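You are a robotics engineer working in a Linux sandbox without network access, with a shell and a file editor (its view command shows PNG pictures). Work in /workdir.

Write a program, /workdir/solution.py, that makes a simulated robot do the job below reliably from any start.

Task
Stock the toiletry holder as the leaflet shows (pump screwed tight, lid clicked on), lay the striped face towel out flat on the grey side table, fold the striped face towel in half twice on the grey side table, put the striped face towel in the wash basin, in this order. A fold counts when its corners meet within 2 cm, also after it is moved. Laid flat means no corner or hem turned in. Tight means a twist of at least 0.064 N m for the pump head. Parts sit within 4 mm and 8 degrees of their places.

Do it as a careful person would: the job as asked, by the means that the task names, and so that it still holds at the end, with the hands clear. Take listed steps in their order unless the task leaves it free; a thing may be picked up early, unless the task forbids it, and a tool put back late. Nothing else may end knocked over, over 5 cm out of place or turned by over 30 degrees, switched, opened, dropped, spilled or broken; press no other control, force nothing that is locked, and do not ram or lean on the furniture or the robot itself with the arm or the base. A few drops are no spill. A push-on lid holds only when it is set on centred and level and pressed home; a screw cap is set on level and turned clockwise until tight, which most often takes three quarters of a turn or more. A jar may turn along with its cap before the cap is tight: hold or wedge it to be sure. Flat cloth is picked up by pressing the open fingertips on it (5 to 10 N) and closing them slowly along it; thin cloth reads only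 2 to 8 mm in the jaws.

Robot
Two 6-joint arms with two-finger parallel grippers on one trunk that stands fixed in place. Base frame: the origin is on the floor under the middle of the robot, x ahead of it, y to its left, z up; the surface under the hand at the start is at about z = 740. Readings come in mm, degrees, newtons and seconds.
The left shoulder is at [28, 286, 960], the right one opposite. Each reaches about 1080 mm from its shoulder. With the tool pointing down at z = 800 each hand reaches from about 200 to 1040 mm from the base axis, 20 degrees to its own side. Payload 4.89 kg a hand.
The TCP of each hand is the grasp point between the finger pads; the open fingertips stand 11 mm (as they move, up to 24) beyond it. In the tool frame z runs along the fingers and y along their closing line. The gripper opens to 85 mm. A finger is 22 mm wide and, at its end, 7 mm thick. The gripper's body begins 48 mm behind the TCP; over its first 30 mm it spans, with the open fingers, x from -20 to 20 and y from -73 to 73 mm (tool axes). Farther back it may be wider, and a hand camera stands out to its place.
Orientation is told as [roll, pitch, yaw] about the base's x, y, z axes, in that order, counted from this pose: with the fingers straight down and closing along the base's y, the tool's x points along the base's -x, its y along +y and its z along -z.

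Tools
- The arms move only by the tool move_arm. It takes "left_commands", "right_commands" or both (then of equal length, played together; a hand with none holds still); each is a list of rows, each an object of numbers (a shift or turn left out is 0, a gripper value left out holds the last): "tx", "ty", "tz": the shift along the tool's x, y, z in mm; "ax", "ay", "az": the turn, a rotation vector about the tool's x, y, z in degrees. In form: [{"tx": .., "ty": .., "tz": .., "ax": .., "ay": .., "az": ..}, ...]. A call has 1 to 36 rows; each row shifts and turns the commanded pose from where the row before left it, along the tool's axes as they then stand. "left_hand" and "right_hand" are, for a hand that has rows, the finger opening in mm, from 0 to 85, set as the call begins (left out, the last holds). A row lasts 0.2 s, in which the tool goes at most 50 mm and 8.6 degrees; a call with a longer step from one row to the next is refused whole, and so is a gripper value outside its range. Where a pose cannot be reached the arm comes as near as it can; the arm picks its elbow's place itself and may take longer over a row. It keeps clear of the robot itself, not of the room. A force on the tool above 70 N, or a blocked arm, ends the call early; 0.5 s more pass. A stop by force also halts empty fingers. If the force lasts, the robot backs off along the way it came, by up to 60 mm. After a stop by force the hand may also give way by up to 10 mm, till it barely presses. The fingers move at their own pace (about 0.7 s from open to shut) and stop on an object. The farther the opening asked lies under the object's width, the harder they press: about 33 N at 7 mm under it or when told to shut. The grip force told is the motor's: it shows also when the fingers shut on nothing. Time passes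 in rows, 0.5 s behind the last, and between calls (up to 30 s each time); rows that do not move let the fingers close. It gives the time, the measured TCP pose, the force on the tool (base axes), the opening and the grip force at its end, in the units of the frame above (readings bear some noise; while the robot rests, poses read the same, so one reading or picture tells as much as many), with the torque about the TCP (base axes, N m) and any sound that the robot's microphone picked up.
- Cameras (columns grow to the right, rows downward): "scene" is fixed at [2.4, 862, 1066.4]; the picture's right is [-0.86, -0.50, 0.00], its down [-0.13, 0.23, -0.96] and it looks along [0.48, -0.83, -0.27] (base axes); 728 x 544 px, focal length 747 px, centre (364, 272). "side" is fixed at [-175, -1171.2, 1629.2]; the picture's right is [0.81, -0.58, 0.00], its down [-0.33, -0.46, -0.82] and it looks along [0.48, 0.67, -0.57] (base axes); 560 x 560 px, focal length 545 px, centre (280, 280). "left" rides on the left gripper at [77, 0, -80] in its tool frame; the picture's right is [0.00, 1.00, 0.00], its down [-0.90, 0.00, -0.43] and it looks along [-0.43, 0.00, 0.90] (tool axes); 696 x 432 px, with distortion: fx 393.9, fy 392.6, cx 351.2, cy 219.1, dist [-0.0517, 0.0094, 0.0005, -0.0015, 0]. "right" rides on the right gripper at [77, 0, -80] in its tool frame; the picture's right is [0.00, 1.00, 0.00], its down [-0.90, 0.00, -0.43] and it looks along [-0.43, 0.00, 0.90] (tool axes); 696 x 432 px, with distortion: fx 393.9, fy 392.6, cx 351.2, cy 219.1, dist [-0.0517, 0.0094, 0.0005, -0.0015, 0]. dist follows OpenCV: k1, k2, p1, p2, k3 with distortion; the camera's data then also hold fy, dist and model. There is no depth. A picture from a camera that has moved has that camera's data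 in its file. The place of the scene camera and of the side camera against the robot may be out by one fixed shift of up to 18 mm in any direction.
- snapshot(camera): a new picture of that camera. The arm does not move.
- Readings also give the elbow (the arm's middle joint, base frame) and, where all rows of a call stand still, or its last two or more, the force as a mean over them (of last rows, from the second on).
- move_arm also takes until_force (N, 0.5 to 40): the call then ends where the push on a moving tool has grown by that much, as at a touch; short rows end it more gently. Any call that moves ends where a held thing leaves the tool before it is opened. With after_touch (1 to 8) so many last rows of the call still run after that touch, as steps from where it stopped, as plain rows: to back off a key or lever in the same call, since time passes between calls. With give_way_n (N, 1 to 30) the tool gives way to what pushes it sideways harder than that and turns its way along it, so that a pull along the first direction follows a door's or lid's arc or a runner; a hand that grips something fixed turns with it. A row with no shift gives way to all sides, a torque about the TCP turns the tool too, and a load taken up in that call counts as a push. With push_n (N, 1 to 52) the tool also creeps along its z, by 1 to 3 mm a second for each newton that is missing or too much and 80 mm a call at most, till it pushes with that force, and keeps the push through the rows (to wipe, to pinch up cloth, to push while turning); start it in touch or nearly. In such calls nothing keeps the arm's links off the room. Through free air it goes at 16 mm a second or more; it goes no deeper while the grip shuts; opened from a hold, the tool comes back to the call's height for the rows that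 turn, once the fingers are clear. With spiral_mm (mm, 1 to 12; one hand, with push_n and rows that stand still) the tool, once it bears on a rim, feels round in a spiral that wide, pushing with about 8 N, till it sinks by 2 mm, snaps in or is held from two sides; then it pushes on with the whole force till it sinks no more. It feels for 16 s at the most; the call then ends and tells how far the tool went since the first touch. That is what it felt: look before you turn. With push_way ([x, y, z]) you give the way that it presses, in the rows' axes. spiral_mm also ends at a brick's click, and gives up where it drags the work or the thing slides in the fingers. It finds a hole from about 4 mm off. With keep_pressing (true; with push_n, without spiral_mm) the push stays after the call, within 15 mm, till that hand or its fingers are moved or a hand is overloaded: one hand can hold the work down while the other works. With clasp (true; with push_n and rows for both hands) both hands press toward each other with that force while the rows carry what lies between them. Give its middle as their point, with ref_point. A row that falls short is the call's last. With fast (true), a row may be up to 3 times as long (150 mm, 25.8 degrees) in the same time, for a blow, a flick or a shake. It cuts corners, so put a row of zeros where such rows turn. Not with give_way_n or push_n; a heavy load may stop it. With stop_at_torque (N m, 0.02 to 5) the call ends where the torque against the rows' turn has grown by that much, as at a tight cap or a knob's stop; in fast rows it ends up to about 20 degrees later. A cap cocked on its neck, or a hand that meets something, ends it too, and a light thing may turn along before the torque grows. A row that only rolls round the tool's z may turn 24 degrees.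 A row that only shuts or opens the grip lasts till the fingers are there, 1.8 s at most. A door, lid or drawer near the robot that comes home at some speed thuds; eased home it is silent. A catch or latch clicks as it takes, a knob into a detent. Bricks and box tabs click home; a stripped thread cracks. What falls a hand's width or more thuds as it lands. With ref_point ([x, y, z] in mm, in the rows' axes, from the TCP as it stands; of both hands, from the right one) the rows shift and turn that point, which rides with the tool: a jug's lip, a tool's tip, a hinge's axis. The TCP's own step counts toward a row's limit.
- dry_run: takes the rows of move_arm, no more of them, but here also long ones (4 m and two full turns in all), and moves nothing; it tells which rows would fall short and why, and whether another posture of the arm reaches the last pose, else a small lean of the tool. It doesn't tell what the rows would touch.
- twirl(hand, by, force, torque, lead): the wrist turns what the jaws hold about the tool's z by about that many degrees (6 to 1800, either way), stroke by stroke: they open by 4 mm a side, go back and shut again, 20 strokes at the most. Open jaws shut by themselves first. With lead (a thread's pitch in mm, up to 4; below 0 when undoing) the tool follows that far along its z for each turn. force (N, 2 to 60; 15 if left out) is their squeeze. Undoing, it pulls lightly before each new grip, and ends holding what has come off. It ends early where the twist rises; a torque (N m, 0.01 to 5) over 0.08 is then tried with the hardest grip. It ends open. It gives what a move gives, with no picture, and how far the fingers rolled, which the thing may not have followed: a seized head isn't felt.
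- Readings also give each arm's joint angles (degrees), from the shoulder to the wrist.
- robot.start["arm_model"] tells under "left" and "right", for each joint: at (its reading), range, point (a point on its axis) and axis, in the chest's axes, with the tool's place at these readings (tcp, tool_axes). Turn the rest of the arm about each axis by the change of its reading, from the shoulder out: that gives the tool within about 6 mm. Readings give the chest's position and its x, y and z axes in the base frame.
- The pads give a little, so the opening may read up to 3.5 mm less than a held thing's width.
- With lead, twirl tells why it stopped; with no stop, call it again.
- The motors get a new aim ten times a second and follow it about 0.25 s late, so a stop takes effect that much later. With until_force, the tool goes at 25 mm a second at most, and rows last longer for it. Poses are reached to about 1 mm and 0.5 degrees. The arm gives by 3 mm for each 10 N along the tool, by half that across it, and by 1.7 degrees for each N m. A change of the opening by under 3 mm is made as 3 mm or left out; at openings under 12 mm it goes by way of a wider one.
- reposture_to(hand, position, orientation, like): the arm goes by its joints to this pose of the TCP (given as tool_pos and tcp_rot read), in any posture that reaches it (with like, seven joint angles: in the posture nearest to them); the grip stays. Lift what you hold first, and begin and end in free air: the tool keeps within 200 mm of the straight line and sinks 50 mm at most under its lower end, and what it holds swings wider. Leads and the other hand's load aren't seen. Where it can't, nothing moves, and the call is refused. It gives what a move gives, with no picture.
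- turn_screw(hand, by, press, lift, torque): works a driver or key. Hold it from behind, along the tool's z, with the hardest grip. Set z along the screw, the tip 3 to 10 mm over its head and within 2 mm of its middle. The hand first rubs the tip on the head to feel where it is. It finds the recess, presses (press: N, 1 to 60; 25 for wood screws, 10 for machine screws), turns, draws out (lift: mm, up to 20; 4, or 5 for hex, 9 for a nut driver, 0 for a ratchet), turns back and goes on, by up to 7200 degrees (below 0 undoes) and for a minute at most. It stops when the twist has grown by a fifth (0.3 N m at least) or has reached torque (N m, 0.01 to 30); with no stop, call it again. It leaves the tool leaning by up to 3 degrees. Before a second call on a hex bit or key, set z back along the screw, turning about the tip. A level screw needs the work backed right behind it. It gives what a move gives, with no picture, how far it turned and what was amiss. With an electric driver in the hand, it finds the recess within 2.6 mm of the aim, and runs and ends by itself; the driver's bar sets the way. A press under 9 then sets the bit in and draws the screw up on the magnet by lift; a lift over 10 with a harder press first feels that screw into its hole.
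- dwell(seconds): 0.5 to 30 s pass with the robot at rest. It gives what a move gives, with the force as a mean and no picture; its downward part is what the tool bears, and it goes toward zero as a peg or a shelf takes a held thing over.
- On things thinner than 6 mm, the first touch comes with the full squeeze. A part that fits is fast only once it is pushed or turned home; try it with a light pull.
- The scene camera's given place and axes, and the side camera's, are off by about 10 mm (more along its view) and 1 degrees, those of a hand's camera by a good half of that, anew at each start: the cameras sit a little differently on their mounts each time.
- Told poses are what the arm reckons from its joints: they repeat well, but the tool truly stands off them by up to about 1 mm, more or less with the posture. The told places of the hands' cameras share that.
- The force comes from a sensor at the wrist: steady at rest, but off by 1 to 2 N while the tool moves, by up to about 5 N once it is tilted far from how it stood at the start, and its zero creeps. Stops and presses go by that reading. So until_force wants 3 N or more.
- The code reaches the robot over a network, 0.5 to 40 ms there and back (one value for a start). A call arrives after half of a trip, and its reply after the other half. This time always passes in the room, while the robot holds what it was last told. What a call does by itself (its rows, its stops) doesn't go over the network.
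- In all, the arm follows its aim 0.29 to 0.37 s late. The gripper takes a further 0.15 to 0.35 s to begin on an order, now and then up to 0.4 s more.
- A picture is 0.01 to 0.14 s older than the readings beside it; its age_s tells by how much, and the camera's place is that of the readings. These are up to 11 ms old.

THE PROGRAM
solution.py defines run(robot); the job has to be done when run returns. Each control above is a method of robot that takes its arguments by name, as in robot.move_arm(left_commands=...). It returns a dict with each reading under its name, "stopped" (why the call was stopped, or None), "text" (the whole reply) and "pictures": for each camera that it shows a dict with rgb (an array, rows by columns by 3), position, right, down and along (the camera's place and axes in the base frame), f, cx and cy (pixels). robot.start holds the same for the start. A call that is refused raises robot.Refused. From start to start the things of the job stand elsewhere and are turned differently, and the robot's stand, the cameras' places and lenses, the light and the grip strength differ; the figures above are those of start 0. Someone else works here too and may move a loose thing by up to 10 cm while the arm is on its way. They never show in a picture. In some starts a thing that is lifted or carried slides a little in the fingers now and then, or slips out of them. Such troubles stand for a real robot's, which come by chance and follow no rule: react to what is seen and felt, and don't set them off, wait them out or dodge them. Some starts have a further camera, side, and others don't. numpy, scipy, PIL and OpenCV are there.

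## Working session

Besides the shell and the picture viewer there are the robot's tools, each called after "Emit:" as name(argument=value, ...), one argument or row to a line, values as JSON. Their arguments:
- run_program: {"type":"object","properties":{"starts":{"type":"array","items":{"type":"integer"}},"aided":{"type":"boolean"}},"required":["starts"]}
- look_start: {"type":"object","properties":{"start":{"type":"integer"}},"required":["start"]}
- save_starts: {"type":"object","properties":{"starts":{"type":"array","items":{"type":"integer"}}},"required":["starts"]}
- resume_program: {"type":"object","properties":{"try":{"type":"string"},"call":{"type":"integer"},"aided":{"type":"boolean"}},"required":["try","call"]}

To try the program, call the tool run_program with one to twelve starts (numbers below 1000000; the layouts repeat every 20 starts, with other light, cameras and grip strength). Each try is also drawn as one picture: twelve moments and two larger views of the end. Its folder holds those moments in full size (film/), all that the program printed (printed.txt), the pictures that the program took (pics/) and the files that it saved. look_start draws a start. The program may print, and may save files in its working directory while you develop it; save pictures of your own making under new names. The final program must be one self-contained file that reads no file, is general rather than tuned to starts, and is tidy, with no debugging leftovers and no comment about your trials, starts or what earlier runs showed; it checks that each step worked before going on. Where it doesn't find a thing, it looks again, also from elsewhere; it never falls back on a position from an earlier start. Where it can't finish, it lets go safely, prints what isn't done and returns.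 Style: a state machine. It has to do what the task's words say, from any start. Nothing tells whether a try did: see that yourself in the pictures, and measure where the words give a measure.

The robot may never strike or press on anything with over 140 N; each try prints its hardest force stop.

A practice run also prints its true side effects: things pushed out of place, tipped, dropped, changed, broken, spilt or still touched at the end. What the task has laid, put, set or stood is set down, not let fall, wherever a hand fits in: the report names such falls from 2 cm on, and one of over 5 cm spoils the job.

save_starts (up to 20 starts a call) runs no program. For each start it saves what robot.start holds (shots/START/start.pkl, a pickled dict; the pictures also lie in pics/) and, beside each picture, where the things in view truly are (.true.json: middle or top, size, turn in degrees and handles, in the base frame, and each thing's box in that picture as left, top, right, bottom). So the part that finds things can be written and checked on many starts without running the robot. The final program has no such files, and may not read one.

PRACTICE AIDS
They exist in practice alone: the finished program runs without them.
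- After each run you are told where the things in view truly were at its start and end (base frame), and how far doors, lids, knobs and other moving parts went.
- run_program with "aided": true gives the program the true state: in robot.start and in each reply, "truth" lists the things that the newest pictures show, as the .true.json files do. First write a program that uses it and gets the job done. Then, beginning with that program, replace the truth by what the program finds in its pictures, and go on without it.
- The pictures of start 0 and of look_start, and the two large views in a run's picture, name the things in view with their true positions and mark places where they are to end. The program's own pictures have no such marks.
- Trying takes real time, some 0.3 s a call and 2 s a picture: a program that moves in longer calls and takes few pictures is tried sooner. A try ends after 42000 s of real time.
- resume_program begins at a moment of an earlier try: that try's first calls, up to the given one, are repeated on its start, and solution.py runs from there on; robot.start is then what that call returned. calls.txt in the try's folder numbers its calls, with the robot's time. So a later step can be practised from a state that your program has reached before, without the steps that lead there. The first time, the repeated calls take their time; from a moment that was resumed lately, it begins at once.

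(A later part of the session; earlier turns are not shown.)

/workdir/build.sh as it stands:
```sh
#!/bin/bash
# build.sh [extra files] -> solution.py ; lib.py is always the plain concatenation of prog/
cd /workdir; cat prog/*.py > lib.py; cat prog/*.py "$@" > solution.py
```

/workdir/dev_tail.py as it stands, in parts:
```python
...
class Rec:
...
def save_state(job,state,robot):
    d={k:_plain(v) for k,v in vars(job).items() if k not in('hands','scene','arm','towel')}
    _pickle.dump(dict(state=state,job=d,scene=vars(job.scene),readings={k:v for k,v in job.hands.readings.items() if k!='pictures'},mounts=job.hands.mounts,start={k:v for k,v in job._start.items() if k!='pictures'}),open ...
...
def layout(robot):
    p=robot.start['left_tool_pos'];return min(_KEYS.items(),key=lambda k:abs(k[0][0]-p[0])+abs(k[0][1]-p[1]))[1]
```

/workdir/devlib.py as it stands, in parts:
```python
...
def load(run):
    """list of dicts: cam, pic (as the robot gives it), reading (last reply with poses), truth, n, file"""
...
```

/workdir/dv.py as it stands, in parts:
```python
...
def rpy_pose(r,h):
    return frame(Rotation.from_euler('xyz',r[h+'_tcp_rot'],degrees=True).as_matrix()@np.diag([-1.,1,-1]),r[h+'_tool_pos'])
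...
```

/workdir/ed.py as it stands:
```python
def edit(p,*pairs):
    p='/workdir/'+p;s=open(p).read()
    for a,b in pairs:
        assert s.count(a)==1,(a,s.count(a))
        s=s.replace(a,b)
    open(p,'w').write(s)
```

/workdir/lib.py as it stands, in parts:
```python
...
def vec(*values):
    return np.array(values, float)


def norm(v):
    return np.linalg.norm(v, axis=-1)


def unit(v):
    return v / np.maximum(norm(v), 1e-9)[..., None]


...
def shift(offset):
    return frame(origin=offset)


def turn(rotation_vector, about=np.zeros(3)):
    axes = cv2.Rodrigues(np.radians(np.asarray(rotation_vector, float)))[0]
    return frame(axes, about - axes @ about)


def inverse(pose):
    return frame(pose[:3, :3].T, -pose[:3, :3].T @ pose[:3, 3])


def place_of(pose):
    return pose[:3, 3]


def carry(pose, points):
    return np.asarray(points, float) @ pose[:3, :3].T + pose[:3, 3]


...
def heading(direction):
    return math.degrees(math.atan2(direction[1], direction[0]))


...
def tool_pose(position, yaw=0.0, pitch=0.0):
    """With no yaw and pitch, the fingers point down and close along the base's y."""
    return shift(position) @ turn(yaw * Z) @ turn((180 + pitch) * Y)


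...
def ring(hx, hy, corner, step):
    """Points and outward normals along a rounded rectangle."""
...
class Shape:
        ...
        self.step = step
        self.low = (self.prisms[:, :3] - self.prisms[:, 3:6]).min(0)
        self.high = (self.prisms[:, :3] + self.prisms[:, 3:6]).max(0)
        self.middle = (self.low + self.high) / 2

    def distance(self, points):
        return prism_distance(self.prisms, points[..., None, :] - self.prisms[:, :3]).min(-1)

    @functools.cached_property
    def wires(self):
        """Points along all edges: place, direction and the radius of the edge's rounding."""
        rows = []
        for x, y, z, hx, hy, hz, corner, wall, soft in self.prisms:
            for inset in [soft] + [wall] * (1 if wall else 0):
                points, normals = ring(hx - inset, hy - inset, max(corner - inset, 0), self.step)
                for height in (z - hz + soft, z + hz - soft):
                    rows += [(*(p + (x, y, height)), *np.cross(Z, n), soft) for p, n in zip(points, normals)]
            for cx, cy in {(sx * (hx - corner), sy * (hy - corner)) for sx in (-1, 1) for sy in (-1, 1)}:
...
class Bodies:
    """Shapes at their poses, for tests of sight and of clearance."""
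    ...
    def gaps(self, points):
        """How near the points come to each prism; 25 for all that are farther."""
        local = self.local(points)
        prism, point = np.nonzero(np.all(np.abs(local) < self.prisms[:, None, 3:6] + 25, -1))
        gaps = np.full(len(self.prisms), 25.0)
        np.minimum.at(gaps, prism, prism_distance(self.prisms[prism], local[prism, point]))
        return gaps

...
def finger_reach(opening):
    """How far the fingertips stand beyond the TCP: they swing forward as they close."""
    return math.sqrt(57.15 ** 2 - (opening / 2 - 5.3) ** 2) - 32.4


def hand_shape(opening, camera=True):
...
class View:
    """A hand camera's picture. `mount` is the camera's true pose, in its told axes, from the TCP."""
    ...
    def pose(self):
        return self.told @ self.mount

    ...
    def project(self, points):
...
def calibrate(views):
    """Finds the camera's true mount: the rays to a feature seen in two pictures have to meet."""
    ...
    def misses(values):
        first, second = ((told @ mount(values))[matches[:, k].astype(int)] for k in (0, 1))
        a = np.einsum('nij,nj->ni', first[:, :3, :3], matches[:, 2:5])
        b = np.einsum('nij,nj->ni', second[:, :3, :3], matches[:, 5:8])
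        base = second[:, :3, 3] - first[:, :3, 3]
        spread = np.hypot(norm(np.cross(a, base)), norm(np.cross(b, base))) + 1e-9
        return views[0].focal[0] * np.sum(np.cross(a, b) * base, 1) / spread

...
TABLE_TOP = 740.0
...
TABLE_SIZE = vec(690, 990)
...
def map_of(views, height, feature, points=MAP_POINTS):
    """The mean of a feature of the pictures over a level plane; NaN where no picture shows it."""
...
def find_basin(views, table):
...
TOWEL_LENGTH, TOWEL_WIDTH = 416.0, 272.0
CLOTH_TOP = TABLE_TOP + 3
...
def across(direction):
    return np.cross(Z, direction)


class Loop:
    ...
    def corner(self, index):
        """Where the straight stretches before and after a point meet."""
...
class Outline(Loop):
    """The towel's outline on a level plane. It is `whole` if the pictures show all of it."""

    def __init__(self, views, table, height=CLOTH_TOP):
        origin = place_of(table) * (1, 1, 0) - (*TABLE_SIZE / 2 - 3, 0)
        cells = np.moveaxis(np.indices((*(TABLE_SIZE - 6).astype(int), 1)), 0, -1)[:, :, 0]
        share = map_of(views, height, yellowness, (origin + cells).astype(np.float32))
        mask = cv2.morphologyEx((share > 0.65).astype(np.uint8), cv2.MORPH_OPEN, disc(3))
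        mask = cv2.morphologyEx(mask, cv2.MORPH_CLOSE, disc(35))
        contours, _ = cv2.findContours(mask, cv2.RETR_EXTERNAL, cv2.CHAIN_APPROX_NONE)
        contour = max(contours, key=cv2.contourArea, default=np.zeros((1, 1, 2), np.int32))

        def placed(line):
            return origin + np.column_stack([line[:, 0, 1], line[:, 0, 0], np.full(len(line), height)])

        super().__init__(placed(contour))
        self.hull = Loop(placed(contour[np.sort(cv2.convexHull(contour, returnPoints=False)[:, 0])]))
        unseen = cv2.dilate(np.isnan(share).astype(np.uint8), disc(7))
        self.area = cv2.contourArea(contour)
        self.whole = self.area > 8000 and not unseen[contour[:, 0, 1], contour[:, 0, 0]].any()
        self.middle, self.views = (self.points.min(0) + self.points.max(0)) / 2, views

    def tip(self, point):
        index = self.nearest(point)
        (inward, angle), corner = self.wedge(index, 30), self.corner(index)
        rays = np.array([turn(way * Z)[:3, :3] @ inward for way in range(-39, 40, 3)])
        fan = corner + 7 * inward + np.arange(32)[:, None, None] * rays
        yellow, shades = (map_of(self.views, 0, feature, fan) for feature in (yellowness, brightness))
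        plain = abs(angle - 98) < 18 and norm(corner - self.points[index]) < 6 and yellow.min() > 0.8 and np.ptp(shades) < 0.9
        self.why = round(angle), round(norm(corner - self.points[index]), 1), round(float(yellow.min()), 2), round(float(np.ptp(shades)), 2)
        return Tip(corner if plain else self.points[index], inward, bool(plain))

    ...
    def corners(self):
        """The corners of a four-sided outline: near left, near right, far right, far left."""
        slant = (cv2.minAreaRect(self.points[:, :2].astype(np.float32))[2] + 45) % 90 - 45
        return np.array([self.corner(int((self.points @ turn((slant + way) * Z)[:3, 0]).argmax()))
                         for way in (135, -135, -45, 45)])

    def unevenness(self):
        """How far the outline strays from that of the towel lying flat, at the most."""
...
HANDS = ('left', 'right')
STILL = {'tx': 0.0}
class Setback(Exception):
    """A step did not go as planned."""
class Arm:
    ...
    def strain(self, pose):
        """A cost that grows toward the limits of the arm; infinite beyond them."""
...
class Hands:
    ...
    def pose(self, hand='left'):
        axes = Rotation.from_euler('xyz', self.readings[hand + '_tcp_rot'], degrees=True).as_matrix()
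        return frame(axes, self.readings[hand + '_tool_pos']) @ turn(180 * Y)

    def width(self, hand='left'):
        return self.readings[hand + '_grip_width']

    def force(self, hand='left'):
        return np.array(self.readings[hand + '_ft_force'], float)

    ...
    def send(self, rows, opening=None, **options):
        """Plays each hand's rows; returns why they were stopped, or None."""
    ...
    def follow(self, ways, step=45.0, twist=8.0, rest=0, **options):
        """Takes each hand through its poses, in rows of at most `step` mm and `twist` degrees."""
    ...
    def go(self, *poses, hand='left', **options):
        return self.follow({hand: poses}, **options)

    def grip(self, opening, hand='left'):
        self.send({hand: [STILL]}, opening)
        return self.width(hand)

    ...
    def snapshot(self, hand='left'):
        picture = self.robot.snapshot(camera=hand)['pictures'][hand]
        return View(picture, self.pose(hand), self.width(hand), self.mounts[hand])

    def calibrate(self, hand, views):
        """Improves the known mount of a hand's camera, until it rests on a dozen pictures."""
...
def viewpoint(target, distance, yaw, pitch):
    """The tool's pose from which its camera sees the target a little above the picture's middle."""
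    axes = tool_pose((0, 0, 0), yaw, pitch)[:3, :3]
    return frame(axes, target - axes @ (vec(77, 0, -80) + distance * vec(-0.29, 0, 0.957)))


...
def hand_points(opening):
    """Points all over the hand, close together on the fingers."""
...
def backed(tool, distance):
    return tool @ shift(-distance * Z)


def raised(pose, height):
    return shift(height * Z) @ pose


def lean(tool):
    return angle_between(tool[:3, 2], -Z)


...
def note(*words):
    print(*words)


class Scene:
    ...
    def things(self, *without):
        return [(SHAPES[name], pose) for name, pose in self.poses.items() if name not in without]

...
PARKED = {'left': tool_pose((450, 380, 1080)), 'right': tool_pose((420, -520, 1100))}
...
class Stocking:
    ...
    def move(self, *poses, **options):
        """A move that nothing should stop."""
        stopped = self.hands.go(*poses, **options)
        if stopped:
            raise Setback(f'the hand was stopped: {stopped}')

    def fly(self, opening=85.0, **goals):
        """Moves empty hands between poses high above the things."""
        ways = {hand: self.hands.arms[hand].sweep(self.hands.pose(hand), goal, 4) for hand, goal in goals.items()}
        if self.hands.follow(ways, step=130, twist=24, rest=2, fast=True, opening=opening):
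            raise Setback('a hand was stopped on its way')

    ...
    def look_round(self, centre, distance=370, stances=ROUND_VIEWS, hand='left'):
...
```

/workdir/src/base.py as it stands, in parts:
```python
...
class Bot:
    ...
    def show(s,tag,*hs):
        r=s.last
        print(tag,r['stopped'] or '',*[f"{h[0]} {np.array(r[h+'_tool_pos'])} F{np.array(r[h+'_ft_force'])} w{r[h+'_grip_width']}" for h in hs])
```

```bash
cd /workdir; python - <<'E'
from ed import edit
edit('prog/35_cloth.py',
("""    def __init__(self, views, table, height=CLOTH_TOP):
        origin = place_of(table) * (1, 1, 0) - (*TABLE_SIZE / 2 - 3, 0)
        cells = np.moveaxis(np.indices((*(TABLE_SIZE - 6).astype(int), 1)), 0, -1)[:, :, 0]
        share = map_of(views, height, yellowness, (origin + cells).astype(np.float32))
""","""    def __init__(self, views, area, height=CLOTH_TOP):
        origin, size = vec(*area[0], 0), np.subtract(*area[::-1]).astype(int)
        cells = np.moveaxis(np.indices((*size, 1)), 0, -1)[:, :, 0]
        share = map_of(views, height, yellowness, (origin + cells).astype(np.float32))
"""),
("yellow.min() > 0.8 and np.ptp(shades) < 0.9","yellow.min() > 0.8 and np.ptp(shades) < 0.7"),
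("""        self.why = round(angle), round(norm(corner - self.points[index]), 1), round(float(yellow.min()), 2), round(float(np.ptp(shades)), 2)
""",""))
edit('prog/20_vision.py',("""    @functools.cached_property
    def slopes(self):""","""    def blank(self, points):
        \"\"\"Takes a thing's convex outline out of the free pixels.\"\"\"
        ahead = points[carry(inverse(self.pose), points)[:, 2] > 20]
        if len(ahead) > 2:
            cv2.fillConvexPoly(self.clear, cv2.convexHull(self.project(ahead).round().astype(np.int32)), 0)

    @functools.cached_property
    def slopes(self):"""))
E
cat > prog/70_towel.py <<'E'


SIDES = {'left': 1, 'right': -1}

# A pinch: the opening of the fingers, how far inside the hem their middle is, and how far they lean.
Pinch = collections.namedtuple('Pinch', 'opening inset tilt')
P = dict(along=Pinch(40, 10, 9), athwart=Pinch(40, 14, 0), lay=(24, 0, 5, 4), long=Pinch(44, 14, 0), flop1=28, drop1=(24, 0, 14, 95),
         short=Pinch(44, 14, 0), flop2=24, drop2=(24, 0, 22, 145), stow=Pinch(50, 14, 0), stow_end=(110, 22), lays=2)


def pinch_pose(point, inward, yaw, pinch):
    """The tool's pose with the outer fingertip on the table beside the hem, and the inner one over the cloth."""
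    tip = point + pinch.inset * inward
    tip[2] = TABLE_TOP + (pinch.opening / 2 + 7) * math.sin(math.radians(pinch.tilt))
    return turn(-pinch.tilt * across(inward), tip) @ backed(tool_pose(tip, yaw), finger_reach(pinch.opening))


def tip_pose(point, height, yaw, opening=4.0, lean=np.zeros(3)):
    """The tool's pose with its fingertips at a height over a point of the table."""
    tip = vec(point[0], point[1], TABLE_TOP + height)
    return turn(across(lean), tip) @ backed(tool_pose(tip, yaw), finger_reach(opening))


def arc(start, end, rise, height, yaw, tilt):
    """The poses that carry a pinched hem over the cloth and down to a height."""
    way = (end - start) * (1, 1, 0)
    return [tip_pose(start + part * way, lift * rise + part * height, yaw, lean=tilt * part * unit(way))
            for part, lift in ((0.07, 0.37), (0.25, 0.82), (0.5, 0.93), (0.78, 0.42), (0.93, 0.13), (1, 0))]


class Job(Stocking):
    """Adds the states that deal with the towel."""

    def __init__(self, robot):
        super().__init__(robot)
        self.spot = self.basin_home = None
        self.misses = dict.fromkeys(HANDS, 0)
        self.lays = 0

    def move_both(self, ways, **options):
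        if P.get('split'):
            for poses in zip(*ways.values()):
                stopped = self.hands.follow({hand: [pose] for hand, pose in zip(ways, poses)}, **options)
                if stopped:
                    break
        else:
            stopped = self.hands.follow(ways, **options)
        if stopped:
            raise Setback(f'a hand was stopped: {stopped}')

    def towel_view(self, hand):
        """A picture without the leaflet, whose drawings have the towel's colour."""
        view = self.hands.snapshot(hand)
        face = [(0, y, z) for y in np.linspace(-222, 222, 9) for z in np.linspace(0, 310, 9)]
        view.blank(carry(self.scene.poses['leaflet'], face))
        return view

    def outline(self, views, height=CLOTH_TOP):
        middle = self.scene.table[:2, 3]
        return Outline(views, (middle - TABLE_SIZE / 2 + 8, middle + TABLE_SIZE / 2 - 8), height)

    def look_down(self, centre, distance):
        """A picture from each hand that can get over its side of a place."""
        goals = {}
        for hand, side in SIDES.items():
            self.rise(hand, 900)
            poses = (viewpoint(centre + side * 130 * Y, distance, 0, pitch) for pitch in (20, 10, 0))
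            goals[hand] = next((pose for pose in poses if self.hands.arms[hand].strain(pose) < 2), PARKED[hand])
        self.fly(**goals)
        return [self.towel_view(hand) for hand in HANDS if goals[hand] is not PARKED[hand]]

    def see_towel(self, centre, distance=430):
        """The towel's outline; if a part of it is not in sight, the hands look from other places too."""
        views = []
        for aside in (-20, -70, 60):
            views += self.look_down(centre + aside * X, distance)
            towel = self.outline(views)
            if towel.whole:
                break
            centre, distance = towel.middle if towel.area > 2000 else self.spot, distance + 40
        if towel.area < 8000:
            raise Setback('the towel was not found')
        note('  towel', towel.whole, towel.area, towel.corners()[:, :2].round(1).tolist(), round(towel.unevenness(), 1))
        return towel

    def map_towel(self):
        scene = self.scene
        self.rise()
        self.fly(left=PARKED['left'])
        views = self.look_round(carry(scene.table, (-110, -220, 0)), 400, ((-70, 10), (0, -10), (0, 35), (70, 10)), 'right')
        views += self.look_round(carry(scene.table, (-110, -330, 0)), 420, [(0, 15)], 'right')
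        self.hands.calibrate('right', views)
        basin, share = find_basin(views, scene.table)
        note('  basin', place_of(basin), heading(basin[:3, 0]), share)
        scene.poses['basin'] = self.basin_home = basin
        near = scene.table[0, 3] - TABLE_SIZE[0] / 2
        x = near + np.clip(scene.poses['leaflet'][0, 3] - near - TOWEL_WIDTH - 80, 25, 90) + TOWEL_WIDTH / 2
        rims = np.vstack([carry(scene.board, ring(160, 120, 0, 10)[0]), carry(scene.poses['holder'], ring(110, 48, 0, 10)[0])])
        left = rims[np.abs(rims[:, 0] - x) < TOWEL_WIDTH / 2 + 50, 1].min()
        wanted = left - 30 - TOWEL_LENGTH - 60 - 105
        y = min(max(wanted, scene.table[1, 3] - TABLE_SIZE[1] / 2 + 50), basin[1, 3])
        self.spot = vec(x, left - 30 - TOWEL_LENGTH / 2 + np.clip(y - wanted, -30, 60) / 3, TABLE_TOP)
        note('  room', self.spot, wanted - basin[1, 3], y - basin[1, 3])
        if y < basin[1, 3] - 5:
            self.slide_basin(vec(basin[0, 3], y, TABLE_TOP))
        scene.heaps = scene.heaps[:1]
        return 'spread'

    def slide_basin(self, goal):
        """Pushes the basin by its right wall with two fingers, which also set it straight."""
        hands, basin = self.hands, self.scene.poses['basin']
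        away = goal[1] < basin[1, 3]
        start = carry(basin, (0, -105 + (45 if away else -36), 0))
        end = goal + (-105 + (14 if away else -11)) * Y
        ways = [[tip_pose(start, 150, yaw, 85), tip_pose(start, 32, yaw, 85), tip_pose(end, 32, yaw, 85)] for yaw in (-90, 90)]
        over, down, pushed = min(ways, key=lambda way: sum(map(hands.arms['right'].strain, way)))
        self.fly(right=over)
        self.move(raised(down, 35), hand='right')
        if hands.go(down, hand='right', step=5, until_force=6):
            raise Setback('the fingers met the rim of the basin')
        stopped = hands.go(pushed, hand='right', step=10, until_force=20)
        note('  pushed', stopped, hands.force('right'))
        self.move(shift((6 if away else -6) * Y) @ hands.pose('right'), raised(hands.pose('right'), 120), hand='right')
        self.scene.poses['basin'] = shift(goal)

    def clearance(self, hand, tool, opening):
        """How far a hand that pinches there stays from the things; negative if it cannot get there."""
        if max(self.hands.arms[hand].strain(raised(tool, height)) for height in (0, 130)) == math.inf:
            return -1.0
        return Bodies(self.scene.things()).gaps(carry(tool, hand_points(opening))).min()

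    def pinch(self, tools, marks, opening):
        """Presses the open fingertips on the cloth and closes them; returns the hands that have caught it.

        On the way down each hand checks that its marks, points of the outline, are still in their places.
        """
        hands = self.hands
        idle = {hand: PARKED[hand] for hand in HANDS if hand not in tools}
        self.fly(opening, **idle, **{hand: raised(tool, 130) for hand, tool in tools.items()})
        for hand in tools:
            towel = self.outline([self.towel_view(hand)])
            offsets = np.array([towel.tip(mark).place - mark for mark in marks[hand]])
            note('  hover', hand, offsets[:, :2].round(1).tolist())
            if norm(offsets).min() > 15:
                raise Setback('the towel is not where it was')
            tools[hand] = shift(offsets[norm(offsets) <= 15].mean(0) * (1, 1, 0)) @ tools[hand]
        self.move_both({hand: [raised(tool, 45)] for hand, tool in tools.items()})
        landing = dict(tools)
        for _ in tools:
            if landing and hands.follow({hand: [raised(tool, 3)] for hand, tool in landing.items()}, step=5, until_force=4):
                del landing[max(landing, key=lambda hand: hands.force(hand)[2])]
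            else:
                break
        hands.send({hand: [STILL] * 3 for hand in tools}, push_n=7)
        hands.send({hand: [STILL] for hand in tools}, 0, push_n=7)
        note('  pinched', [(hands.width(hand), (place_of(hands.pose(hand)) - place_of(tool)).round(1).tolist()) for hand, tool in tools.items()])
        return self.holders(tools)

    def holders(self, names=HANDS):
        return [hand for hand in names if 1 < self.hands.width(hand) < 35]

    def let_go(self, names, opening=24):
        hands = self.hands
        note('  let go', [(hands.width(hand), place_of(hands.pose(hand)).tolist(), hands.force(hand).tolist()) for hand in names])
        hands.send({hand: [STILL] for hand in names}, opening)
        hands.follow({hand: [raised(hands.pose(hand), 70)] for hand in names}, step=14)

    def tip_pinch(self, hand, tip):
        """The tool's pose for pinching a tip of the outline, or None. After a miss it is tried the other way."""
        ways = [(P['along'], 0), (P['athwart'], 90)]
        for pinch, twist in ways if tip.plain == (self.misses[hand] % 2 == 0) else ways[::-1]:
            off = (heading(tip.inward) + twist - 60 * SIDES[hand]) % 180 - 90
            for yaw in (off, off - math.copysign(180, off)):
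                tool = pinch_pose(tip.place, tip.inward, 60 * SIDES[hand] + yaw, pinch)
                if abs(yaw) < 115 and self.clearance(hand, tool, pinch.opening) > 4:
                    return tool
        return None

    def choose_tips(self, towel):
        """The tips that are most likely the ends of a long hem, or else one tip; and the poses to pinch them."""
        tips = towel.tips()
        note('  tips', [(*tip.place[:2].round().tolist(), round(heading(tip.inward)), tip.plain) for tip in tips])

        def cost(choice):
            places = [tip.place for tip in choice.values()]
            span = norm(places[0] - places[-1])
            return abs(span - TOWEL_LENGTH) + P.get('unplain', 20) * sum(not tip.plain for tip in choice.values()) + 0.2 * np.mean(places, 0)[0]

        choices = [dict(zip(HANDS, pair)) for pair in itertools.permutations(tips, 2)
                   if pair[0].place[1] - pair[1].place[1] > max(abs(pair[0].place[0] - pair[1].place[0]), 170)]
        for choice in sorted(choices + [{hand: tip} for hand in HANDS for tip in tips], key=cost):
            tools = {hand: self.tip_pinch(hand, tip) for hand, tip in choice.items()}
            if all(tool is not None for tool in tools.values()) and (len(tools) == 1 or hands_apart(*tools.values())):
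                return choice, tools
        raise Setback('no corner of the towel can be pinched')

    def spread(self):
        """Looks whether the towel lies flat; if not, takes it up by its corners."""
        towel = self.see_towel(self.spot)
        if towel.whole and towel.unevenness() < P.get('even', 9) + max(self.lays - 2, 0) and self.lays >= P['lays']:
            return 'fold_long'
        if self.lays > 6:
            return 'done'
        tips, tools = self.choose_tips(towel)
        note('  chosen', {hand: (*tip.place[:2].round().tolist(), round(heading(tools[hand][:3, 1]) - 90)) for hand, tip in tips.items()})
        caught = self.pinch(tools, {hand: [tip.place] for hand, tip in tips.items()}, P['along'].opening)
        if len(caught) < len(tools):
            self.let_go(tools, 30)
            for hand in set(tools) - set(caught):
                self.misses[hand] += 1
            raise Setback('a corner was missed')
        self.misses = dict.fromkeys(HANDS, 0)
        return 'lay' if len(caught) == 2 else 'trail'

    def lay(self):
        """Lifts the towel by two corners, draws it taut and lays it down toward the robot."""
        hands = self.hands
        opening, tilt, height, ease = P['lay']

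        def pair_at(x, half, height, lean=0):
            return {hand: tip_pose(self.spot + (x, side * half, 0), height, 60 * side, lean=-lean * X) for hand, side in SIDES.items()}

        def half_span():
            return norm(place_of(hands.pose('left')) - place_of(hands.pose('right'))) / 2

        far, near = TOWEL_WIDTH / 2, -TOWEL_WIDTH / 2
        half = max(half_span() - 12, 115)
        hands.follow({hand: [raised(hands.pose(hand), 100), pose] for hand, pose in pair_at(far + 45, half, 285).items()}, step=35)
        if len(self.holders()) == 2:
            hands.follow({hand: [pose] for hand, pose in pair_at(far + 45, 255, 285).items()}, step=3, until_force=3)
        note('  taut', round(2 * half_span()), hands.force('left'), hands.force('right'), hands.width('left'), hands.width('right'))
        if len(self.holders()) < 2 or half_span() < 160:
            return 'trail'
        half = half_span() - ease
        way = [pair_at(x, half, lift, lean) for x, lift, lean in ((far + 15, 270, 0), (far - 30, 240, 0), (near + 60, 50, tilt), (near + 25, height + 12, tilt), (near + 5, height, tilt))]
        hands.follow({hand: [poses[hand] for poses in way] for hand in HANDS}, step=30)
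        self.let_go(HANDS, opening)
        self.lays += 1
        return 'spread'

    def trail(self):
        """Lets the towel hang from one hand, and draws it out on the table so that its corners show."""
        hands = self.hands
        for hand in self.holders()[:1]:
            side, other = SIDES[hand], HANDS[hand == 'left']
            hands.grip(60, other)
            self.rise(other, 1050)
            self.fly(**{other: PARKED[other]})
            start, end = self.spot + (140, -side * 150, 0), self.spot + (-125, side * 205, 0)
            way = [raised(hands.pose(hand), 100)]
            way += [tip_pose(start + part * (end - start), height, 60 * side) for part, height in ((0, 490), (0.08, 450), (0.9, 45), (1, 6))]
            if not hands.go(*way, hand=hand, step=35):
                self.let_go([hand])
        self.lays += 1
        return 'spread'

    def fold_over(self, ends, pinch, flop, drop):
        """Carries each hand's point of the hem over to its mate.

        `ends` gives for each hand: its point and the mate, the corners next to them, and the hand's yaw.
        """
        hands = self.hands
        opening, tilt, height, rise = drop
        ways = {hand: unit(end - start) for hand, (start, end, *_) in ends.items()}
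        tools = {hand: pinch_pose(start, ways[hand], yaw, pinch) for hand, (start, *_, yaw) in ends.items()}
        note('  clear', [round(self.clearance(hand, tool, pinch.opening)) for hand, tool in tools.items()])
        if len(self.pinch(tools, {hand: end[2] for hand, end in ends.items()}, pinch.opening)) < len(tools):
            self.let_go(tools, 30)
            raise Setback('the hem was missed')
        starts = {hand: place_of(hands.pose(hand)) for hand in ends}
        goals = {hand: end - (flop + pinch.opening / 4) * ways[hand] for hand, (_, end, *_) in ends.items()}
        self.move_both({hand: arc(starts[hand], goals[hand], rise, height, ends[hand][-1], tilt)[:4] for hand in ends}, step=30)
        for hand, (_, end, _, mate, _) in ends.items():
            towel = self.outline([self.towel_view(hand)])
            index = int((towel.points @ (ways[hand] + unit(mate - end)) - 0.3 * norm(towel.points - mate)).argmax())
            moved = towel.corner(index) - mate
            note('  mate', hand, mate[:2], moved[:2])
            if norm(moved) < 35:
                goals[hand] = end + moved - flop * ways[hand]
        self.move_both({hand: arc(starts[hand], goals[hand], rise, height, ends[hand][-1], tilt)[4:] for hand in ends}, step=15)
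        self.let_go(ends, opening)

    def fold_long(self):
        """Lays the far hem on the near one."""
        near_left, near_right, far_right, far_left = self.see_towel(self.spot).corners()
        hem = unit(far_left + near_left - far_right - near_right)
        ends = {hand: (far - 16 * SIDES[hand] * hem, near - 16 * SIDES[hand] * hem, [far], near, heading(hem) - 90 + 90 * SIDES[hand])
                for hand, far, near in (('left', far_left, near_left), ('right', far_right, near_right))}
        P['split'] = True
        self.fold_over(ends, P['long'], P['flop1'], P['drop1'])
        return 'fold_short'

    def fold_short(self):
        """Lays the left end on the right one."""
        near_left, near_right, far_right, far_left = self.see_towel(self.spot - 68 * X, 350).corners()
        along = unit(near_right - near_left)
        ends = {'left': (near_left + 64 * across(along), near_right + 64 * across(along), [near_left], near_right, heading(along) + 90)}
        self.fold_over(ends, P['short'], P['flop2'], P['drop2'])
        P['split'] = False
        return 'stow'

    def stow(self):
        """Takes the folded towel by its crease and lays it lengthwise in the basin."""
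        hands, scene = self.hands, self.scene
        towel = self.see_towel(self.spot - (68, 150, 0), 350)
        basin, share = find_basin(towel.views + self.look_round(place_of(scene.poses['basin']), 400, [(0, 15)], 'right'), scene.table)
        note('  basin', place_of(basin), heading(basin[:3, 0]), share)
        scene.poses['basin'] = basin
        near_left, near_right, far_right, far_left = towel.corners()
        crease, hems = (near_left + far_left) / 2, (near_right + far_right) / 2
        along = unit(hems - crease)
        yaw = heading(along) + 90
        start = crease - 8 * along
        if not self.pinch({'right': pinch_pose(start, along, yaw, P['stow'])}, {'right': [near_right, near_left]}, P['stow'].opening):
            raise Setback('the crease was missed')
        end, height = P['stow_end']
        yaw_in = heading(basin[:3, 0]) - 90
        way = [tip_pose(start + run * along, lift, yaw) for run, lift in ((25, 60), (70, 140), (110, 215), (110, 290))]
        way += [tip_pose(carry(basin, (x, 0, 0)), lift, yaw_in) for x, lift in ((-125, 290), (-120, 225))]
        self.move(*way, hand='right', step=30, rest=3)
        self.robot_look()
        way = [tip_pose(carry(basin, (x, 0, 0)), lift, yaw_in) for x, lift in ((-105, 205), (-70, 175), (end - 45, 60), (end - 18, height + 14), (end, height))]
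        self.move(*way, hand='right', step=22)
        self.let_go(['right'], 36)
        return 'finish'

    def robot_look(self):
        self.hands.robot.snapshot(camera='scene')

    def finish(self):
        basin = self.scene.poses['basin']
        views = self.look_round(place_of(basin), 300, [(0, 20), (-70, 15)], 'right')
        if norm(place_of(basin) - place_of(self.basin_home)) > 35:
            self.slide_basin(place_of(self.basin_home))
        self.look_round(place_of(basin), 300, [(0, 20)], 'right')
        return 'done'


def hands_apart(left, right):
    return Bodies([(hand_shape(45), left)]).gaps(carry(right, hand_points(45))).min() >= 20
E
cat > x.py <<'E'
def loop(job,robot,state,until=('done',),most=4):
    setbacks=0
    while state not in until:
        save_state(job,state,robot);note('==',state,job.part,robot.n,job.hands.readings['time'])
        try: state=getattr(job,state)()
        except Setback as e:
            print(state,e);note('!!',e);setbacks+=1;P['split']=False
            if setbacks>=most or state in('stow','finish','fold_short'):break
            if job.holders(): job.let_go(job.holders())
            state='spread'
        except Exception as e:
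            note(_tb.format_exc());print(state,repr(e));break
        if state in('take','screw','press') or state=='survey' and 'holder' in job.scene.poses: state='map_towel'
    save_state(job,state,robot)
# lay(open,tilt,h,ease) long flop1 drop1(open,tilt,h,rise) short flop2 drop2 stow
V={0:((24,0,5,4),(44,14,0),28,(24,0,14,95),(44,14,0),26,(24,0,24,145),(50,14,0)),
1:((36,0,5,4),(44,14,0),28,(40,0,14,95),(44,14,0),26,(40,0,24,145),(50,14,15)),
2:((24,20,8,4),(44,14,0),28,(24,0,20,95),(50,18,0),28,(30,0,24,145),(60,16,12)),
3:((24,0,10,1),(44,14,0),28,(24,20,18,95),(50,18,0),28,(30,20,28,145),(50,14,0)),
4:((36,0,10,1),(40,16,0),28,(24,0,14,80),(36,8,6),20,(24,0,24,145),(50,14,15)),
5:((24,0,5,1),(40,16,0),28,(24,0,20,110),(40,10,10),22,(24,0,24,160),(60,16,12)),
7:((24,20,8,1),(48,14,0),30,(30,0,14,95),(44,12,12),24,(24,0,24,130),(60,22,8)),
8:((36,20,10,4),(48,14,0),30,(30,0,20,80),(44,12,12),24,(30,20,28,145),(70,22,12)),
11:((24,0,15,4),(44,14,4),26,(24,0,14,110),(50,14,10),26,(30,0,24,145),(50,14,15)),
14:((24,0,5,8),(44,14,4),26,(24,20,18,80),(50,14,10),26,(30,0,30,130),(60,22,8)),
16:((36,0,15,1),(36,20,0),28,(24,0,14,95),(40,20,0),28,(30,0,24,160),(70,22,12)),
17:((24,30,12,4),(44,18,0),32,(30,20,20,95),(44,18,0),30,(30,20,28,145),(40,12,15))}
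def run(robot):
    v=V[layout(robot)]
    P.update(lay=v[0],long=Pinch(*v[1]),flop1=v[2],drop1=v[3],short=Pinch(*v[4]),flop2=v[5],drop2=v[6],stow=Pinch(*v[7]))
    robot=Rec(robot);job=Job(robot);job._start={k:v for k,v in robot.start.items() if k!='pictures'}
    loop(job,robot,'map_table')
E
./build.sh dev_tail.py x.py; sed -n 50,75p prog/50_plan.py
cat > t10.py <<'E'
from dv import *
import lib,types
lib.note=print
class R: pass
def job_at(run,n):
    s=state(run,n);r=R();r.start=s['start'];j=Job(r);vars(j.scene).update(s['scene']);j.spot=s['job']['spot'];j.hands.mounts=s['mounts'];return j
def views_at(j,run,n,k=2):
    D=[d for d in devlib.load(run) if d['n']>=n][:k]
    V=[View(d['pic'],rpy_pose(d['reading'],d['cam']),d['reading'][d['cam']+'_grip_width'],j.hands.mounts[d['cam']]) for d in D]
    face = [(0, y, z) for y in np.linspace(-222, 222, 9) for z in np.linspace(0, 310, 9)]
    for v in V: v.blank(carry(j.scene.poses['leaflet'], face))
    return V,D
if __name__=='__main__':
  for st,n in ((0,36),(3,36),(11,36),(16,36),(2,65),(5,65),(16,52),(14,52),(3,52),(0,52),(11,52)):
    run=f'017_start{st}';j=job_at(run,n+1);V,D=views_at(j,run,n)
    t=time.time();o=j.outline(V);tips,tools=j.choose_tips(o)
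    print(st,n,o.whole,round(time.time()-t,2),{h:(tips[h].place[:2].round().tolist(),round(heading(tools[h][:3,1])-90),round(j.clearance(h,tools[h],40))) for h in tips})
E
export OMP_NUM_THREADS=1 OPENBLAS_NUM_THREADS=1; python t10.py
```

```text
@functools.lru_cache(maxsize=None)
def hand_points(opening):
    """Points all over the hand, close together on the fingers."""
    points = []
    for x, y, z, hx, hy, hz, corner, _, _ in hand_shape(opening).prisms:
        step = 5 if z + hz > -12 else 14
        outline = ring(hx, hy, corner, step)[0]
        points += [outline + (x, y, level) for level in np.linspace(z - hz, z + hz, 2 + int(hz / step))]
    return np.vstack(points)


def crowding(bodies, poses, opening):
    """A cost that grows as the hand comes near the bodies; infinite where it touches one."""
    gaps = np.min([bodies.gaps(carry(pose, hand_points(round(opening)))) for pose in poses], 0)
    return math.inf if gaps.min() < 1 else np.sum(np.maximum(1 - gaps / 10, 0) ** 2) * 3


def backed(tool, distance):
    return tool @ shift(-distance * Z)


def raised(pose, height):
    return shift(height * Z) @ pose


  tips [(439.0, -205.0, 58, False), (534.0, -221.0, 122, False), (585.0, -17.0, -125, False), (434.0, 32.0, -67, True), (389.0, -50.0, -11, False)]
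0 36 True 0.34 {'left': ([434.0, 32.0], 23, 25), 'right': ([534.0, -221.0], -58, 25)}
  tips [(496.0, -154.0, 37, False), (615.0, -165.0, 132, False), (643.0, 38.0, -125, False), (505.0, 85.0, -71, True), (457.0, 4.0, -6, False)]
3 36 True 0.28 {'left': ([505.0, 85.0], 19, 25), 'right': ([615.0, -165.0], -48, 25)}
  tips [(398.0, -111.0, 16, False), (506.0, -144.0, 120, False), (531.0, 83.0, -118, True), (372.0, 95.0, -52, True)]
11 36 True 0.27 {'left': ([372.0, 95.0], 38, 25), 'right': ([506.0, -144.0], -60, 25)}
  tips [(523.0, -87.0, 117, False), (545.0, 143.0, -120, True), (396.0, 159.0, -61, True), (364.0, 77.0, 2, False)]
16 36 True 0.26 {'left': ([396.0, 159.0], 29, 16), 'right': ([523.0, -87.0], -63, 25)}
  tips [(314.0, -243.0, 43, False), (580.0, -253.0, 131, True), (603.0, 165.0, -134, True), (322.0, 159.0, -39, True)]
2 65 True 0.34 {'left': ([322.0, 159.0], 51, 18), 'right': ([314.0, -243.0], -137, 24)}
  tips [(394.0, -198.0, 48, False), (664.0, -198.0, 134, True), (678.0, 217.0, -135, True), (399.0, 215.0, -39, True)]
5 65 True 0.33 {'left': ([399.0, 215.0], 51, 9), 'right': ([394.0, -198.0], -132, 25)}
  tips [(470.0, -191.0, 110, False), (569.0, 220.0, -134, True), (274.0, 205.0, -30, False), (273.0, -186.0, 52, False)]
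16 52 False 0.34 {'left': ([569.0, 220.0], -224, 8), 'right': ([470.0, -191.0], -70, 25)}
  tips [(417.0, -229.0, 42, False), (681.0, -266.0, 128, False), (720.0, 149.0, -133, True), (448.0, 147.0, -46, True)]
14 52 False 0.31 {'left': ([448.0, 147.0], 44, 25), 'right': ([417.0, -229.0], -138, 25)}
  tips [(374.0, -334.0, 43, False), (635.0, -364.0, 127, True), (676.0, 53.0, -137, True), (396.0, 57.0, -44, True)]
3 52 False 0.34 {'left': ([396.0, 57.0], 46, 25), 'right': ([374.0, -334.0], -137, 25)}
  tips [(340.0, -331.0, 25, False), (619.0, -428.0, 108, False), (723.0, -197.0, -145, False)]
0 52 False 0.29 {'left': ([340.0, -331.0], 25, 25)}
  tips [(670.0, -73.0, 136, False), (617.0, 174.0, -124, False), (307.0, 119.0, -8, False)]
11 52 False 0.28 {'left': ([307.0, 119.0], -8, 25)}
```

```bash
cd /workdir; python - <<'E'
from ed import edit
edit('prog/70_towel.py',
("""        ways = [(P['along'], 0), (P['athwart'], 90)]
        for pinch, twist in ways if tip.plain == (self.misses[hand] % 2 == 0) else ways[::-1]:
            off = (heading(tip.inward) + twist - 60 * SIDES[hand]) % 180 - 90
""","""        ways = [(pinch, (heading(tip.inward) + twist - 60 * SIDES[hand]) % 180 - 90) for pinch, twist in ((P['along'], 0), (P['athwart'], 90))]
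        along_first = (tip.plain or abs(ways[0][1]) < 45) == (self.misses[hand] % 2 == 0)
        for pinch, off in ways if along_first else ways[::-1]:
"""))
E
./build.sh dev_tail.py x.py; export OMP_NUM_THREADS=1 OPENBLAS_NUM_THREADS=1; python t10.py | grep -v tips
```

```text
0 36 True 0.38 {'left': ([434.0, 32.0], 23, 25), 'right': ([534.0, -221.0], -58, 25)}
3 36 True 0.38 {'left': ([505.0, 85.0], 19, 25), 'right': ([615.0, -165.0], -48, 25)}
11 36 True 0.34 {'left': ([372.0, 95.0], 38, 25), 'right': ([506.0, -144.0], -60, 25)}
16 36 True 0.34 {'left': ([396.0, 159.0], 29, 16), 'right': ([523.0, -87.0], -63, 25)}
2 65 True 0.38 {'left': ([322.0, 159.0], 51, 18), 'right': ([314.0, -243.0], -137, 24)}
5 65 True 0.36 {'left': ([399.0, 215.0], 51, 9), 'right': ([394.0, -198.0], -42, 19)}
16 52 False 0.35 {'left': ([569.0, 220.0], -224, 8), 'right': ([470.0, -191.0], -70, 25)}
14 52 False 0.38 {'left': ([448.0, 147.0], 44, 25), 'right': ([417.0, -229.0], -48, 25)}
3 52 False 0.34 {'left': ([396.0, 57.0], 46, 25), 'right': ([374.0, -334.0], -47, 25)}
0 52 False 0.31 {'left': ([340.0, -331.0], 25, 25)}
11 52 False 0.29 {'left': ([307.0, 119.0], 82, 25)}
```

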